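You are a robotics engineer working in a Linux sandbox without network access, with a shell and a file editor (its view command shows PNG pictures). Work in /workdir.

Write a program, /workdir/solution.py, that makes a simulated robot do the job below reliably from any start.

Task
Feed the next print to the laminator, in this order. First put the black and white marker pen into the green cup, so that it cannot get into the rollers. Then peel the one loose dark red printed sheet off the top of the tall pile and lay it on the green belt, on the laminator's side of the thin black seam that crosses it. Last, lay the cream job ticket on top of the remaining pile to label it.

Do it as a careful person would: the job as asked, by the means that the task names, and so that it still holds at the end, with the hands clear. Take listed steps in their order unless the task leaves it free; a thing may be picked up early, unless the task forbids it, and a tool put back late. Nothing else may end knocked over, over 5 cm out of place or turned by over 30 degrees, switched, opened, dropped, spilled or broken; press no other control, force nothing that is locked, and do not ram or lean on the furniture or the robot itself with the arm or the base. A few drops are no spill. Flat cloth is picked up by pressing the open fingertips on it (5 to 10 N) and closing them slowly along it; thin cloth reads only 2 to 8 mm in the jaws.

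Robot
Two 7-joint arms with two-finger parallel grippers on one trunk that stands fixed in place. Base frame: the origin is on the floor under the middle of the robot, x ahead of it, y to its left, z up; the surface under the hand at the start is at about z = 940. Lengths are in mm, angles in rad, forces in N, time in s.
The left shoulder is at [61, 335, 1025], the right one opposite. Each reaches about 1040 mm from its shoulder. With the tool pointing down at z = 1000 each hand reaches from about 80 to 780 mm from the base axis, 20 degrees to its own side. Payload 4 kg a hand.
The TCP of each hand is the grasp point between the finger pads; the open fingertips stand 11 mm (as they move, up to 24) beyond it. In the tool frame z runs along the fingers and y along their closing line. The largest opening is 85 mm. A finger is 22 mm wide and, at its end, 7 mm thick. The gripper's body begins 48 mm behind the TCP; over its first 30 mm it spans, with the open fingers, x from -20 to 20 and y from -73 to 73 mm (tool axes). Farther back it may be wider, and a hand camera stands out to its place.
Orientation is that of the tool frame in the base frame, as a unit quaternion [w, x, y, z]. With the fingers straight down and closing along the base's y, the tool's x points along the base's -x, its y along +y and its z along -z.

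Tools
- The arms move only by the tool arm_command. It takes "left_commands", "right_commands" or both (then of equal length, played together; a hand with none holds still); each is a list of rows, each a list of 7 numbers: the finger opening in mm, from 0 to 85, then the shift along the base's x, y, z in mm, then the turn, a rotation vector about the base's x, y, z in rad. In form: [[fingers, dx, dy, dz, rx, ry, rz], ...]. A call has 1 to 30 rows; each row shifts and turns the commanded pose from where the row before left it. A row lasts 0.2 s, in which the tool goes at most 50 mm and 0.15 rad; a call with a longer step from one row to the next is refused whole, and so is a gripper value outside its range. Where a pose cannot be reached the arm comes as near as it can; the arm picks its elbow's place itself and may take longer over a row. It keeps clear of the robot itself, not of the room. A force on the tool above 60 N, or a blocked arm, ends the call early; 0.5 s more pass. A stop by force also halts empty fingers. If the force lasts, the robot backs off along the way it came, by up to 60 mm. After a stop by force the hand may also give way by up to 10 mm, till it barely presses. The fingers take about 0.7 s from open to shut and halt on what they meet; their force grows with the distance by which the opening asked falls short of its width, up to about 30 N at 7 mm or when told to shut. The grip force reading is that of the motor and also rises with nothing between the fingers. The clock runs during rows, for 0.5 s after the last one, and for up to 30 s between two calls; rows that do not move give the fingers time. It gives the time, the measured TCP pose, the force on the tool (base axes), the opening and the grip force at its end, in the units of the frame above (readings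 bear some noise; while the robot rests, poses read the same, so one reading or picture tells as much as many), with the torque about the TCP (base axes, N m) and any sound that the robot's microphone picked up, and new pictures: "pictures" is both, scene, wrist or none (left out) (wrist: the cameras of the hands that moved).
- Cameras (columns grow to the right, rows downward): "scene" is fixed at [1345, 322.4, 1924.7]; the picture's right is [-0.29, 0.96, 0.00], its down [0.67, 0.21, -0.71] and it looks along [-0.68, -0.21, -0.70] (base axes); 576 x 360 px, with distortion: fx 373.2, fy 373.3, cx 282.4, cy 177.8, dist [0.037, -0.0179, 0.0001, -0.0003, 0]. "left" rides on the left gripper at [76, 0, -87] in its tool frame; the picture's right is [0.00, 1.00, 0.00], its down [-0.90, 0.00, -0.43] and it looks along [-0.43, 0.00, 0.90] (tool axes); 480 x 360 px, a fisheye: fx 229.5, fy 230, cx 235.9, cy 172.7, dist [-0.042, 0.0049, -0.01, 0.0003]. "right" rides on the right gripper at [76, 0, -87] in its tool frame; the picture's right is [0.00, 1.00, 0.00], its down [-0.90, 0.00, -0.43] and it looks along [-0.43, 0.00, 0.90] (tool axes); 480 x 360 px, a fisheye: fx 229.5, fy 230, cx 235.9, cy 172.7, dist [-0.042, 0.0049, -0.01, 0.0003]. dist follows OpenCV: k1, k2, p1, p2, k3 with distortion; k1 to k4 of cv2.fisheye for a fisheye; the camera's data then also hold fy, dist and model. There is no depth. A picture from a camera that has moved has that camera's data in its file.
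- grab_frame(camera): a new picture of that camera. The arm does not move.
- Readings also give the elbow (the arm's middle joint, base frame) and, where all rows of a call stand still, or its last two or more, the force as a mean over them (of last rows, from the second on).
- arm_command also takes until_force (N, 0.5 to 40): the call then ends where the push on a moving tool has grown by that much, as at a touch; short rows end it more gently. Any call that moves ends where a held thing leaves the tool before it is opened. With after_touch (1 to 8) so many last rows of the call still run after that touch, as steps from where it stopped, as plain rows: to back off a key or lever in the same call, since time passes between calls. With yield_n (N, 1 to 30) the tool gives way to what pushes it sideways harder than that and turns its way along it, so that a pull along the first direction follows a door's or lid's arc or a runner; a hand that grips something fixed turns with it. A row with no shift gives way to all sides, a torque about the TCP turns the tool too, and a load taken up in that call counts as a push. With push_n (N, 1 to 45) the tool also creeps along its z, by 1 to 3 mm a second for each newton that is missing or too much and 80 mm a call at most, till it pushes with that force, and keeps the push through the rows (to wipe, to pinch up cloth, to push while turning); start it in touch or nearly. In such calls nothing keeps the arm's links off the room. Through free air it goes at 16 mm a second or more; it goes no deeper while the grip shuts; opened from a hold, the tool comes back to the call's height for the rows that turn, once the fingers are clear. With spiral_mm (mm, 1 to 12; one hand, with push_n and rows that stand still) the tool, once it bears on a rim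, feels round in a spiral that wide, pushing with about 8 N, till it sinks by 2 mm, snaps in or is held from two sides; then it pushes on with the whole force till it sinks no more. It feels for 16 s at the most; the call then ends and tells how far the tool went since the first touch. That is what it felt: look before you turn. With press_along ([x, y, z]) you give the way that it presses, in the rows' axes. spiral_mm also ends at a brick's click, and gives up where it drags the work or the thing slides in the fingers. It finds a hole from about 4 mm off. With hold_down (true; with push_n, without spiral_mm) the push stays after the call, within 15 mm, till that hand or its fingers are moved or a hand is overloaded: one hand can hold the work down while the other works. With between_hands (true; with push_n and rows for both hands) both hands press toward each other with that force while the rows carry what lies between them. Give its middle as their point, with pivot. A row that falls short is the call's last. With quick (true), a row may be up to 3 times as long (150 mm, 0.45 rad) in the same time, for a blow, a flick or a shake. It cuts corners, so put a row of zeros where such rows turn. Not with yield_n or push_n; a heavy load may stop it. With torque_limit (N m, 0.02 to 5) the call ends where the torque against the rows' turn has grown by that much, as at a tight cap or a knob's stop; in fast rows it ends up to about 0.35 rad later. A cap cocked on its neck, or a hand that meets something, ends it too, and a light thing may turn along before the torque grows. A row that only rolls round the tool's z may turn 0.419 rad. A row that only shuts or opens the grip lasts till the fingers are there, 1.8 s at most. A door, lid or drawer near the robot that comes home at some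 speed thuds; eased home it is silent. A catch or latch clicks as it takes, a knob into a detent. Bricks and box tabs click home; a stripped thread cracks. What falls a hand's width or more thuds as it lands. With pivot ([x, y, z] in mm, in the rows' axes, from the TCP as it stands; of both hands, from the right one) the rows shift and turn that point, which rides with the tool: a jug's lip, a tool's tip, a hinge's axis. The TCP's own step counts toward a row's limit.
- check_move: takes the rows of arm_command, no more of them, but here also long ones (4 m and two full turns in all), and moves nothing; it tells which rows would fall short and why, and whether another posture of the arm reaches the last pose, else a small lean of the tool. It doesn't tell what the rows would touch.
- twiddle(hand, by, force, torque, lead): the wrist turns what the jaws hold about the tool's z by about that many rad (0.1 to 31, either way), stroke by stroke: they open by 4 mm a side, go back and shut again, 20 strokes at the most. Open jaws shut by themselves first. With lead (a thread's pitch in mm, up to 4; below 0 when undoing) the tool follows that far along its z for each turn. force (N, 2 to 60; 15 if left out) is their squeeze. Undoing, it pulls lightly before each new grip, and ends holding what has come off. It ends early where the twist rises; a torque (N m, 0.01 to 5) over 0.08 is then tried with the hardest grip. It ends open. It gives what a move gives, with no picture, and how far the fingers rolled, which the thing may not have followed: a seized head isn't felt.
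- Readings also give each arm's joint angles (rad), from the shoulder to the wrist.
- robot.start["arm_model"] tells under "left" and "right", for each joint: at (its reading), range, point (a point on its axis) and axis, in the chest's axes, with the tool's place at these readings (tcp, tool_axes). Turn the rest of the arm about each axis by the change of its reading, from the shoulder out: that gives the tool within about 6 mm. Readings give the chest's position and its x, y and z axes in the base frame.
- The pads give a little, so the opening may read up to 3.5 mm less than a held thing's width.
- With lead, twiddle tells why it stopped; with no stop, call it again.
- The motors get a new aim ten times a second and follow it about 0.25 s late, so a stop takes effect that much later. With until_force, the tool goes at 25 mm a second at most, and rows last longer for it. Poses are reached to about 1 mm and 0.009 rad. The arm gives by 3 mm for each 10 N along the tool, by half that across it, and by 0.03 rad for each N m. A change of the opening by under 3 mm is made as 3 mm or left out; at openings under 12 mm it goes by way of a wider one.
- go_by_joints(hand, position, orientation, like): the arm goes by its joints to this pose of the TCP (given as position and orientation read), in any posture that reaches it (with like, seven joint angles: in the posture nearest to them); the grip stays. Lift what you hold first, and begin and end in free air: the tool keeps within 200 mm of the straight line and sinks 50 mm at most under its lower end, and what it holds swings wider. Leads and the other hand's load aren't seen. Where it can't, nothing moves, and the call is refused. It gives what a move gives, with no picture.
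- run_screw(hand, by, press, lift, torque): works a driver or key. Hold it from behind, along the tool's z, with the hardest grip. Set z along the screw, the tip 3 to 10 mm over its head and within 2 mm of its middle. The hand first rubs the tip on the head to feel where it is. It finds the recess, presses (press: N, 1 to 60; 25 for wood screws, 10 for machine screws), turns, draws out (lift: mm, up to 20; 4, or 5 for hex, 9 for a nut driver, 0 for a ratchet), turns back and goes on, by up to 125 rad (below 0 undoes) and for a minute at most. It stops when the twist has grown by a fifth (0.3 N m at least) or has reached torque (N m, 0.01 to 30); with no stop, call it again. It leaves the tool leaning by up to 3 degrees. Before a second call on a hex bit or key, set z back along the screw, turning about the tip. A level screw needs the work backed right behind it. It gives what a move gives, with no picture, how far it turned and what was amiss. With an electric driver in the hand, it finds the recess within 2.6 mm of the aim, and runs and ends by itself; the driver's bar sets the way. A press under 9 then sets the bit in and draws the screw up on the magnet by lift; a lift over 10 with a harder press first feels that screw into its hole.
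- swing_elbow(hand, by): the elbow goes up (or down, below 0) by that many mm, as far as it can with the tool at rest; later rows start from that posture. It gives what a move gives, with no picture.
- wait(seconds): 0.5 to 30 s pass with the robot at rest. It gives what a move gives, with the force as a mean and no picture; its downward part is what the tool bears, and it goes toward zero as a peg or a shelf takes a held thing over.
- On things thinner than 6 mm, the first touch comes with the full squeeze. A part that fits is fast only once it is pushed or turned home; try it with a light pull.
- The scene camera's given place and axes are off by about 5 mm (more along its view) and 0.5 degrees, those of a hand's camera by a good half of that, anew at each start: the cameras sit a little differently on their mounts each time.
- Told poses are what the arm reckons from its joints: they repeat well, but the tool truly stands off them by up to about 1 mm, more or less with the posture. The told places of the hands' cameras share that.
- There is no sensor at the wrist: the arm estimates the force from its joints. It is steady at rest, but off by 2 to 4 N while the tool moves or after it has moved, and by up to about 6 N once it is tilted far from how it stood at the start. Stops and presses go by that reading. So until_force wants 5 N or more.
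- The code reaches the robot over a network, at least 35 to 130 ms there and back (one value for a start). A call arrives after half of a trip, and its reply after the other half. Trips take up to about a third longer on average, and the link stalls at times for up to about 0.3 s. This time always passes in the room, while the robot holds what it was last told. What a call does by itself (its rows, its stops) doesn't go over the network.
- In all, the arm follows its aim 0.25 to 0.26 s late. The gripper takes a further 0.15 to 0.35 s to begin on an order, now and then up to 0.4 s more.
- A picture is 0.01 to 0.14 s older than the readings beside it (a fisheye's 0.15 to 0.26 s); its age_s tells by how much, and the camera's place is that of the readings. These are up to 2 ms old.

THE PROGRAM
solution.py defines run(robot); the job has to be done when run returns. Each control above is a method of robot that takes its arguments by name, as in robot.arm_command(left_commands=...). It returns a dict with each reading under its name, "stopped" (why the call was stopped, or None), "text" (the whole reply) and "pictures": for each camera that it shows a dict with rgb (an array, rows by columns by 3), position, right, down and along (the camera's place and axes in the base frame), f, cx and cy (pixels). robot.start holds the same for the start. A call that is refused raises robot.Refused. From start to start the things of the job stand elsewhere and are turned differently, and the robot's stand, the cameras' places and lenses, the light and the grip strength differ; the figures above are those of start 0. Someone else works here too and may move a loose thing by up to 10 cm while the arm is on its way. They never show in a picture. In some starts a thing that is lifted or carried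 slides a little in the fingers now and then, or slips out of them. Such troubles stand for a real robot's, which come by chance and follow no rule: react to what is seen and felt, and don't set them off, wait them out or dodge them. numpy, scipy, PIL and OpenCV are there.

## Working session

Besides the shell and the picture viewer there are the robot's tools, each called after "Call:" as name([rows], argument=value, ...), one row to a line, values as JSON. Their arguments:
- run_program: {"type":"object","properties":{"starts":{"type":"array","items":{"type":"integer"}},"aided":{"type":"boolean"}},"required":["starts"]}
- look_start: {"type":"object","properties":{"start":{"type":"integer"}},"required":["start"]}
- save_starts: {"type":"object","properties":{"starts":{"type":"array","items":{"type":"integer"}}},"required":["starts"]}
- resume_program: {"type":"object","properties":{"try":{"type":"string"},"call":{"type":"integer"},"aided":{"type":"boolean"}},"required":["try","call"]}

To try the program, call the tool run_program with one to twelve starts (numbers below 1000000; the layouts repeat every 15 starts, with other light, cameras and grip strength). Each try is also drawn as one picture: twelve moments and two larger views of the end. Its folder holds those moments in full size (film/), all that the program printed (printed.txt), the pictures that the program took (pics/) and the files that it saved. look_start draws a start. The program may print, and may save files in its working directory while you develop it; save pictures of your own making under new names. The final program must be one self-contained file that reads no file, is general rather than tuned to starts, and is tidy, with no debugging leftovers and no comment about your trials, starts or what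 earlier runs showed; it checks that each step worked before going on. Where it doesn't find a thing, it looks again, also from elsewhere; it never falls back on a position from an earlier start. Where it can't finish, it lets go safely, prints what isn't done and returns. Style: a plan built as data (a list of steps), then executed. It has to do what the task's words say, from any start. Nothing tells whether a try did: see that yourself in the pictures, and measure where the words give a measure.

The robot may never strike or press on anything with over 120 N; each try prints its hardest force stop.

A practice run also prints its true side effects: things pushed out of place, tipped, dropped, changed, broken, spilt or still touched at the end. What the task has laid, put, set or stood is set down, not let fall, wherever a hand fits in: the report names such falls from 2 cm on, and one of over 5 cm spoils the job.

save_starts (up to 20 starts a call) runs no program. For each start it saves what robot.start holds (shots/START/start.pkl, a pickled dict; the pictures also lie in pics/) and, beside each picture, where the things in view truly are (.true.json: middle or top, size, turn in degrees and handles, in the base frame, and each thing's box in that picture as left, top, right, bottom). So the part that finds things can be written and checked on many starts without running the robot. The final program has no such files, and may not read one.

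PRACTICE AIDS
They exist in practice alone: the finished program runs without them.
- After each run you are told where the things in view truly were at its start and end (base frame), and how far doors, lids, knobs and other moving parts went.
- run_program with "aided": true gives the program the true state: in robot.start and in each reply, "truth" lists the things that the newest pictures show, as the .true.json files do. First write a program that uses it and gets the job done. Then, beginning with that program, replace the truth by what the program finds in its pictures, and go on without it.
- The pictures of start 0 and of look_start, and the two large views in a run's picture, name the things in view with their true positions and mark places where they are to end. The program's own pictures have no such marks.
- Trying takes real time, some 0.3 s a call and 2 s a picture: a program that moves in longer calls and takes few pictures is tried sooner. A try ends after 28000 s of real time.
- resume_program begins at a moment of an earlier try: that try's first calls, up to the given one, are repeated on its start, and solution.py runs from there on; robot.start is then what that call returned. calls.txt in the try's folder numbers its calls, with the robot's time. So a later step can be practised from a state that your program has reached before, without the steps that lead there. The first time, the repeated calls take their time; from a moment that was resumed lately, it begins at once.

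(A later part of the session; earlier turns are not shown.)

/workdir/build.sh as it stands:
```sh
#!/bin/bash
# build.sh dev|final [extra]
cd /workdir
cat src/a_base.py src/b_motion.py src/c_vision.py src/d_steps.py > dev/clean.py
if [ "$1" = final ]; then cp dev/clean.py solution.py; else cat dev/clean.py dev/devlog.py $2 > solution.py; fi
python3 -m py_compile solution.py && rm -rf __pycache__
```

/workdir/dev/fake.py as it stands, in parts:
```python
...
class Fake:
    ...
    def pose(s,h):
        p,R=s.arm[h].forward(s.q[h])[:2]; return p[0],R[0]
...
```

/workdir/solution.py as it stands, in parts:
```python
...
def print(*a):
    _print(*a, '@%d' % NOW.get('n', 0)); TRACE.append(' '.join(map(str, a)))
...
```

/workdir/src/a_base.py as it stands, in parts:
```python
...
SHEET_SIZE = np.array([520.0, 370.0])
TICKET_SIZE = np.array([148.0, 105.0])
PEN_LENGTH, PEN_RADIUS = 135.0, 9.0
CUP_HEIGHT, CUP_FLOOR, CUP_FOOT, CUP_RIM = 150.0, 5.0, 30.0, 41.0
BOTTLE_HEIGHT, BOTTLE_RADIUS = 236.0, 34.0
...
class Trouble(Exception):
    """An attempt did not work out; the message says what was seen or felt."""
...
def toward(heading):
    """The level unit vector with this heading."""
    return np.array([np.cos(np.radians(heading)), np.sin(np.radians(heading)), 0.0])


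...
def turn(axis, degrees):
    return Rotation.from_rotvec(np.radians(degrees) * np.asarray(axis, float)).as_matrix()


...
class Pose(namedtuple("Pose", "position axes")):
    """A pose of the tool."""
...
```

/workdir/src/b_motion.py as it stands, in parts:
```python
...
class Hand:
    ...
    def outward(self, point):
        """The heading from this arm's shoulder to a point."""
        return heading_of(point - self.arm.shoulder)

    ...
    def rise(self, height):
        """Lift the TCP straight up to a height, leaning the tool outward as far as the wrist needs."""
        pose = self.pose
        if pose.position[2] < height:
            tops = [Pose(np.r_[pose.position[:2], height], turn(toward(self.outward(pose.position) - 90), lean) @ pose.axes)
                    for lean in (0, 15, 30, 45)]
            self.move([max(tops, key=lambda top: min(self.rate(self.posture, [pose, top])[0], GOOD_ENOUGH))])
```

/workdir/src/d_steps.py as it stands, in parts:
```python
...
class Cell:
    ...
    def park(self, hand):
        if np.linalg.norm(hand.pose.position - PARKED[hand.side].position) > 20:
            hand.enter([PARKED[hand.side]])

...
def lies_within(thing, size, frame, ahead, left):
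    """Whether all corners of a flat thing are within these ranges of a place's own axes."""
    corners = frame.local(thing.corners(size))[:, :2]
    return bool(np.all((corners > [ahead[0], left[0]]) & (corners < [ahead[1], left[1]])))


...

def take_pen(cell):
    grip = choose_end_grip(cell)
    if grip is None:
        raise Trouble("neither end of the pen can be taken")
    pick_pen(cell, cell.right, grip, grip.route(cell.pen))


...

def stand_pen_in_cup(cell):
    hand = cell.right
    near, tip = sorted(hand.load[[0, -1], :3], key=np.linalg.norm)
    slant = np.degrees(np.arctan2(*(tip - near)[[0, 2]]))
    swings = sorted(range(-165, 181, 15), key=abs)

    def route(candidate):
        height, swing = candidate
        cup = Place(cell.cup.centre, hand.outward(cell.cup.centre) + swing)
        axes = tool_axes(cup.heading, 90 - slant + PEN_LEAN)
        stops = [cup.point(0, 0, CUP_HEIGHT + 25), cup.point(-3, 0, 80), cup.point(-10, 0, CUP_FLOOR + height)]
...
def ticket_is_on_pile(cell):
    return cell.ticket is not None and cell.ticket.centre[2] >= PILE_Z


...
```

```bash
cd /workdir && f(){ sed -E 's/ q=\[[^]]*\]//; s/\[.stopped.*//; s/ clr=[0-9-]+//; s/ +/ /g; s/array//; s/PenGrip//; s/(along|swing|dip|roll|opening)=//g' | cut -c1-110; }; grep "find_pen\|^While\|choose right ((\|choose right (Pen\|choose left (Pen" runs/014_start24/trace.txt | f | sed -E 's/While trying to put the marker pen into the cup: //; s/\(right hand.*//; s/find_pen \[[0-9, ]*\]//; s/ERR.*//; s/choose//' | tr -d '\n' | sed -E 's/(stopped|the pen has)/\n\1/g; s/ +/ /g; s/, 949. \]\)//g; s/\(\(\[//g; s/score//g' | cut -c1-330; echo; awk '/^carry_ticket/{f=1} f' runs/014_start16/trace.txt | grep -v "go_ " | f | head -32
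```

```text
 694.7, -52. , 55.1)  [0.81] 689. , -54.1, 56.4)  [0.68] 
stopped 663.7, -77.7, 71.8)  [0.7] right ((0, 0, 90, 0, 46.0), 0) 0.1s 664. , -83.1, 71.8)  [0.7] 545.6, -13.4, 32.1)  [0.7] 545.8, -8.1, 33.4)  [0.69] 
the pen has slid in the fingers 548.2, -2.5, 33.2)  [0.71] 546. , -2.8, 33.2)  [0.69] 
stopped  753.5, -114.1, 66.7)  [0.67] right ((0, 0, 70, 180, 46.0), 0) 0.1s  747.3, -114.8, 69.3)  [0.63] 
stopped in row 5  754.8, -110.4, 66.7)  [0.67] right ((0, 0, 70, 180, 46.0), 0) 0.1s  745.9, -110. , 69.3)  [0.65] 543.2, -9.5, 33.4)  [0.7] 544.9, -8.4, 33.4)  [0.69] 
stopped 768.2, -21.6, -33.6)  [0.68] 764.3, -22. , -34.9)  [0.68] 
stopped in row 5 764.6, -22.4, -33.6)  [0.69] 760.5, -23.3, -33.6)  [0.68] 
stopped  701.3, -100.6, 251.8)  [0.69] right ((0, 180, 70, 180, 46.0), 0) 0.1s  695.3, -102.8, 251.8)  [0.69] 543.3, -10.3, 212.1)  [0.7] 546.7, -8.1, 212.1)  [0.69] 
stopped in row 5 538. , -10.2, 210.7)  [0.7] 536.9, -10.2, 211.9)  [0.68] 
stopped 694. , -31.9, 269.8)  [0.68] right ((0, 180, 70, 180, 46.0), 0) 0.1s 688. , -33.9, 269.8)  [0.66] 
stopped in row 4 553.1, -5.4, 211.9)  [0.68] 552.4, -6.3, 213.2)  [0.68] right ((-20, -20), 0, 60, 180) 0.1s right ((22, 0), 0, 75, 180) 0.1s

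carry_ticket_to_pile
 choose right (30, -90, -50, 0) 0.3s
 #95 215.5 arm r p=[250.7, -568.1, 1031.0] F=[1.6, 1.2, -3.5] w=29.9 
 #97 222.1 arm r p=[159.0, -579.4, 943.1] F=[-3.6, 1.6, -3.5] w=29.9 {'until_force': 7} 
 #98 223.7 arm r p=[158.8, -579.4, 943.1] F=[-3.6, 1.7, -3.4] w=1.2 
 #99 226.3 arm r p=[229.1, -579.5, 1054.0] F=[-2.0, 2.3, -2.9] w=1.2 
 truth job ticket [285.0, -578.0, 1009.0] 1068.0 0.76
 #100 232.9 arm r p=[514.7, 134.3, 1277.5] F=[-3.0, -0.9, -1.1] w=1.2 
 truth job ticket [559.0, 175.0, 1241.0] 1290.0 0.85
 #101 234.7 arm r p=[572.8, 227.9, 1223.0] F=[-5.6, 2.8, 0.0] w=1.2 
 truth job ticket [600.0, 290.0, 1203.0] 1229.0 0.98
 #102 236.7 arm r p=[571.6, 227.8, 1165.5] F=[-2.8, 2.0, 1.3] w=1.2 
 truth job ticket [600.0, 293.0, 1162.0] 1170.0 1.0
 #103 238.3 arm r p=[571.7, 227.7, 1165.6] F=[-2.7, 2.0, 1.4] w=30.4 
 truth job ticket [600.0, 293.0, 1160.0] 1160.0 1.0
 #104 240.7 arm r p=[570.4, 173.1, 1227.3] F=[-3.0, 2.8, 0.9] w=30.4 
look_at_pile
 #105 245.1 arm r p=[230.3, -331.4, 1320.2] F=[1.0, 1.2, -2.5] w=30.4 
 #106 245.9 arm l p=[300.3, 440.4, 1379.8] F=[1.0, 2.8, 1.1] w=68.3 {'pictures': 'wrist'} 
 find_ticket [18] (([ 602.9, 292. , 1160. ]), 57.5) score [0.62] ERR [ 3.2 -1. ] 0.7
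centre_ticket
 choose left (([12.9, 7.6]), 0, 60, 180) 0.3s
 #107 248.1 arm l p=[300.3, 440.4, 1379.7] F=[0.9, 2.8, 1.1] w=30.4 
 #108 251.3 arm l p=[601.0, 307.2, 1256.3] F=[-2.2, 3.0, -1.7] w=30.4 
 #109 252.1 arm l p=[600.9, 307.1, 1256.3] F=[-1.5, 1.8, -1.4] w=30.4 {'pictures': 'wrist'} 
 find_ticket [19] (([ 601.5, 291.7, 1160. ]), 58.1) score [0.61] ERR [ 1.8 -1.3] 1.3
 #110 253.5 arm l p=[599.3, 306.7, 1197.7] F=[-1.0, 3.6, -0.6] w=30.4 
 #111 255.2 arm l p=[599.4, 307.1, 1186.7] F=[0.1, 4.2, -0.5] w=30.4 {'until_force': 5} STOP 
 #112 259.0 arm l p=[605.4, 460.5, 1187.0] F=[1.2, -0.2, 6.3] w=30.4 {'push_n': 6} 
 truth job ticket [605.0, 447.0, 1161.0] 1161.0 1.0
 #113 260.4 arm l p=[605.4, 462.2, 1205.7] F=[-0.7, 2.5, -2.7] w=30.4 
 #114 261.7 arm l p=[605.6, 461.4, 1250.4] F=[0.4, 2.3, -1.5] w=30.4 
```

```bash
cd /workdir && ./build.sh final && wc -l solution.py && awk 'length>120{print FILENAME": "FNR": "length}' solution.py; python3 -m pyflakes solution.py 2>/dev/null; python3 - <<'E'
import ast,re,collections
s=open('/workdir/solution.py').read(); t=ast.parse(s)
names=set()
for n in ast.walk(t):
    if isinstance(n,(ast.FunctionDef,ast.ClassDef)): names.add(n.name)
    if isinstance(n,ast.Name) and isinstance(n.ctx,ast.Store): names.add(n.id)
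    if isinstance(n,ast.Attribute) and isinstance(n.ctx,ast.Store): names.add(n.attr)
print('used once:',[n for n in names if len(re.findall(r'\b'+n+r'\b',s))<2])
E
sed -n '/^# -* the sheet/,$p' solution.py
```

```text
1256 solution.py
solution.py: 457: 124
solution.py: 1185: 123
used once: ['CUP_FOOT', 'run']
# ---------------------------------------------------------------- the sheet

SHEET_OVERHANG = 48.0
# Share of the way to the belt, height above the belt, and slope of the held edge.
PEEL = [(0.0, 260, 20), (0.39, 250, 10), (0.69, 180, 5), (0.84, 140, 25), (0.98, 72, 38), (1.0, 45, 42)]


def sheet_goal(cell):
    return Place(cell.belt.point(SHEET_SIZE[0] / 2 + 48, BELT_WIDTH / 2), cell.belt.heading)


def slide_sheet_over_edge(cell):
    """With the left fingertips, slide the top sheet until its side overhangs the belt."""
    goal = Place(cell.pile.point(0, -SHEET_OVERHANG), cell.pile.heading)
    for slides_left in (3, 2, 1, 0):
        cell.park(cell.left)
        cell.sheet = cell.seek("sheet", find_sheet, cell.left, [Area(goal, (150, 170))], [cell.look(cell.left)])
        ahead, left, _ = goal.local(cell.sheet.centre)
        if abs(ahead) < 40 and -18 < left < 10 and abs(cell.sheet.heading - goal.heading) < 6:
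            return cell.park(cell.left)
        if slides_left:
            cell.drag(cell.left, cell.sheet, [goal], [(-10, 0), (-60, 0), (-110, 0)], 68)
    raise Trouble("the sheet does not slide with the fingers")


def peel_sheet_onto_belt(cell):
    hand, sheet = cell.right, cell.sheet
    # The trailing part drags on the pile, which leaves the sheet short of the hand's aim and turned.
    goal = Place(sheet_goal(cell).point(4, 4), cell.belt.heading - 2)

    def route(candidate):
        steep, along, skew, roll = candidate
        overhang = -cell.pile.local(sheet.point(along))[1]
        depth = min(overhang - EDGE_GAP, 37) - tip_reach(0)
        hold = Pose(sheet.point(along, depth - SHEET_SIZE[1] / 2), tool_axes(sheet.heading + 90 + skew, 5, roll))
        end = hold.carried(sheet, goal).shifted(9 * steep * toward(goal.heading + 90))
        poses = [hold.shifted(-60 * hold.axes[:, 2] * [1, 1, 0]), hold]
        for share, height, slope in PEEL:
            position = hold.position + share * (end.position - hold.position)
            slope *= 1 + (steep - 1) * share
            axes = turn(toward(goal.heading), -slope) @ turn(UP, share * (goal.heading - sheet.heading)) @ hold.axes
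            poses.append(Pose(np.r_[position[:2], BENCH_Z + height], axes))
        back = poses[-1].shifted(-42 * poses[-1].axes[:, 2])
        return poses + [back, back.shifted(30 * UP + 15 * toward(goal.heading + 120))]

    candidates = itertools.product((1.0, 1.3), (0, 50, -50, -100), (-15, 0, -30), (-90, 90))
    choice = hand.choose(candidates, route, PAPER_OPENING, 0.15)
    if choice is None:
        raise Trouble("there is no way from the pile to the belt")
    poses = route(choice)
    take_by_faces(hand, poses)
    hand.move(poses[2:-2], 15)
    let_paper_go(hand, 18, poses[-2:])


def look_at_belt(cell):
    goal = sheet_goal(cell)
    for ahead, left in ((-60, 0), (-150, -80)):
        view = cell.look_at(cell.right, goal.point(ahead, left), 480, 40)
        seen = cell.spot(find_sheet, [view], Area(goal, (200, 220)))
        if seen:
            cell.sheet = seen
            return


def sheet_is_off_pile(cell):
    return cell.sheet.centre[2] < PILE_Z


def square_sheet(cell):
    spots = [(-20, -20), (-100, -60), (-160, -20), (-100, -120), (0, -120)]
    cell.drag(cell.right, cell.sheet, [sheet_goal(cell)], spots, 68)


def sheet_is_beyond_seam(cell):
    return lies_within(cell.sheet, SHEET_SIZE, cell.belt, (15, SHEET_SIZE[0] + 85), (-5, BELT_WIDTH + 5))


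# ---------------------------------------------------------------- the ticket

TICKET_OVERHANG = 46.0


def slide_ticket_over_edge(cell):
    """Slide the ticket to the free stretch of the bench's edge beside the right arm."""
    hand, edge = cell.right, cell.bench_edge
    left = edge.local(hand.arm.shoulder)[1] - 240
    goal = Place(edge.point(TICKET_SIZE[0] / 2 - TICKET_OVERHANG, left), edge.heading)
    stops = [Place(edge.point(115, left + 80), edge.heading), goal]
    cell.park(hand)
    for slides_left in (3, 2, 1, 0):
        areas = [cell.bench_area(), cell.belt_area()]
        cell.ticket = cell.seek("ticket", find_ticket, hand, areas, [cell.look(hand)]).facing(edge.heading)
        if lies_within(cell.ticket, TICKET_SIZE, goal, (-88, 86), (-85, 85)):
            return
        if slides_left:
            cell.drag(hand, cell.ticket, stops, [(22, 0), (0, 0)], 45, find_ticket)
    raise Trouble("the ticket does not slide with the fingers")


def carry_ticket_to_pile(cell):
    """Lay the ticket on the side of the pile, with the held end overhanging so that the fingers come free."""
    hand, edge = cell.right, cell.bench_edge
    across = edge.local(cell.ticket.point(-TICKET_SIZE[0] / 2))[1]

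    def at_edge(rim, skew, roll):
        return Pose.placing([0, 0, tip_reach(0)], rim.point(-EDGE_GAP - 0.2 * abs(skew)),
                            tool_axes(rim.heading + skew, 8, roll))

    def route(candidate):
        skew, roll, along, pile_skew = candidate
        hold = at_edge(Place(edge.point(0, across), edge.heading), skew, roll)
        down = at_edge(Place(cell.pile.point(along, -SHEET_SIZE[1] / 2, 3), cell.pile.heading + 90), pile_skew, roll)
        heading = heading_of(down.axes[:, 2])
        back = down.shifted(-55 * toward(heading))
        return [hold.shifted(-60 * toward(edge.heading + skew)), hold,
                Pose(hold.position + 70 * toward(edge.heading) + 110 * UP, tool_axes(edge.heading + skew, 35, roll)),
                Pose(edge.point(110, -120, 250), tool_axes(edge.heading + 50, 45, roll)),
                Pose(down.position + 110 * UP - 110 * toward(heading - 30), tool_axes(heading - 20, 25, roll)),
                down.shifted(55 * UP), down, back, back.shifted(60 * UP)]

    candidates = itertools.product((30, 15), (-90, 90), (-50, 0, -110), (0, -15))
    choice = hand.choose(candidates, route, 18, 0.05)
    if choice is None:
        raise Trouble("there is no way from the ticket's edge to the pile")
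    poses = route(choice)
    lifted, *way, down, back, away = poses[2:]
    take_by_faces(hand, poses)
    hand.move([lifted], 15)
    hand.move(way, 28)
    hand.move([down], 10)
    let_paper_go(hand, PAPER_OPENING, [back, away])


def look_at_pile(cell):
    cell.park(cell.right)
    cell.park(cell.left)
    cell.ticket = cell.spot(find_ticket, [cell.look(cell.left)], cell.pile_area())
    if cell.ticket is None:
        view = cell.look_at(cell.left, cell.pile.point(-40, -40), 300, 20)
        cell.ticket = cell.spot(find_ticket, [view], cell.pile_area())
        cell.park(cell.left)


def ticket_is_on_pile(cell):
    return cell.ticket is not None and cell.ticket.centre[2] >= PILE_Z


def centre_ticket(cell):
    goal = Place(cell.pile.point(-20), cell.ticket.heading)
    inward = cell.ticket.local(goal.centre)[:2]
    cell.drag(cell.left, cell.ticket, [goal], [15 * inward / np.linalg.norm(inward)], 30, find_ticket)


def ticket_is_clear_of_edges(cell):
    return ticket_is_on_pile(cell) and lies_within(cell.ticket, TICKET_SIZE, cell.pile, *np.outer(SHEET_SIZE, [-0.5, 0.5]))


# ---------------------------------------------------------------- the plan

def put_down(hand):
    """Set down what a hand holds, where it was taken or else on what is below, and open the fingers."""
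    if hand.holding:
        with contextlib.suppress(Trouble):
            if hand.way_back:
                hand.enter(hand.way_back)
        with contextlib.suppress(Trouble):
            hand.feel_toward(Pose(np.r_[hand.pose.position[:2], BENCH_Z + 20], hand.pose.axes), 8)
    hand.release(max(hand.opening, 28))


def free_hands(cell):
    for hand in cell.hands:
        with contextlib.suppress(Trouble):
            put_down(hand)
        with contextlib.suppress(Trouble):
            hand.rise(min(hand.pose.position[2] + 70, TRAVEL_Z))
    for hand in cell.hands:
        with contextlib.suppress(Trouble):
            cell.park(hand)


# A step's actions are followed by its inspection, and repeated until its aim holds.
# The plan ends at a vital step whose aim is not reached.
Step = namedtuple("Step", "aim actions inspection holds attempts vital")

PLAN = [
    Step("survey the bench",
         [raise_hands], map_bench, bench_is_mapped, attempts=2, vital=True),
    Step("put the marker pen into the cup",
         [locate_pen, bring_pen_into_reach, take_pen, stand_pen_in_cup], look_into_cup, pen_is_in_cup,
         attempts=20, vital=True),
    Step("peel the printed sheet off the pile onto the belt",
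         [slide_sheet_over_edge, peel_sheet_onto_belt], look_at_belt, sheet_is_off_pile, attempts=4, vital=True),
    Step("have the sheet lie wholly on the belt, beyond the seam",
         [square_sheet], look_at_belt, sheet_is_beyond_seam, attempts=4, vital=False),
    Step("lay the job ticket on the pile",
         [slide_ticket_over_edge, carry_ticket_to_pile], look_at_pile, ticket_is_on_pile, attempts=5, vital=True),
    Step("have the ticket lie wholly on the pile",
         [centre_ticket], look_at_pile, ticket_is_clear_of_edges, attempts=3, vital=False),
]


def carry_out(cell, step):
    for _ in range(step.attempts):
        if step.holds(cell):
            break
        for actions in (step.actions, [step.inspection]):
            try:
                for action in actions:
                    action(cell)
            except Trouble as trouble:
                print(f"While trying to {step.aim}: {trouble}")
                free_hands(cell)
    return step.holds(cell)


def run(robot):
    cell = Cell(robot)
    undone = list(PLAN)
    for step in PLAN:
        if carry_out(cell, step):
            undone.remove(step)
        elif step.vital:
            break
    free_hands(cell)
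    print("Not done: " + "; ".join(step.aim for step in undone) if undone else "Done.")
```

```bash
cd /workdir && python3 - <<'E'
def sub(p,*pairs):
    s=open(p).read()
    for a,b in pairs:
        assert a in s,a
        s=s.replace(a,b)
    open(p,'w').write(s)
sub('src/a_base.py',("CUP_HEIGHT, CUP_FLOOR, CUP_FOOT, CUP_RIM = 150.0, 5.0, 30.0, 41.0","CUP_HEIGHT, CUP_FLOOR, CUP_RIM = 150.0, 5.0, 41.0"))
sub('src/b_motion.py',('''            tops = [Pose(np.r_[pose.position[:2], height], turn(toward(self.outward(pose.position) - 90), lean) @ pose.axes)
                    for lean in (0, 15, 30, 45)]
''','''            hinge = toward(self.outward(pose.position) - 90)
            tops = [Pose(np.r_[pose.position[:2], height], turn(hinge, lean) @ pose.axes) for lean in (0, 15, 30, 45)]
'''))
sub('src/d_steps.py',
('''            return cell.park(cell.left)
''','''            cell.park(cell.left)
            return
'''),
('''def centre_ticket(cell):
    goal''','''def centre_ticket(cell):
    """With the left fingertips, slide the ticket toward the middle of the pile."""
    if not ticket_is_on_pile(cell):
        raise Trouble("the ticket is not to be seen on the pile")
    goal'''),
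('''    return ticket_is_on_pile(cell) and lies_within(cell.ticket, TICKET_SIZE, cell.pile, *np.outer(SHEET_SIZE, [-0.5, 0.5]))
''','''    ahead, left = np.outer(SHEET_SIZE / 2 - 15, [-1, 1])
    return ticket_is_on_pile(cell) and lies_within(cell.ticket, TICKET_SIZE, cell.pile, ahead, left)
'''),
('''def peel_sheet_onto_belt(cell):
''','''def peel_sheet_onto_belt(cell):
    """Take the overhanging side, raise it off the pile, and draw the sheet down across the belt."""
'''),
('''def square_sheet(cell):
''','''def square_sheet(cell):
    """With the right fingertips, slide the sheet to its place on the belt."""
'''),
('''def stand_pen_in_cup(cell):
''','''def stand_pen_in_cup(cell):
    """Turn the pen upright over the cup, lower it to the bottom and let it lean there."""
'''),
('''def take_pen(cell):
''','''def take_pen(cell):
    """Lift the pen by one of its ends."""
'''),
("have the ticket lie wholly on the pile","slide the ticket clear of the pile's edges"),
)
E
./build.sh dev && python3 dev/fake.py 0 9 | cut -c1-30,220- && ./build.sh final && awk 'length>120{print FNR": "length}' solution.py; grep -n "open(\|truth\|trace" solution.py; md5sum solution.py
```

```text
0  t=184 clr=15 right(-47.5,0,  
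9  t=214 clr=17 right((0,0,70,0,180)  
dc9490dbd4bf6b10081e9557bf0c8f4e  solution.py
```

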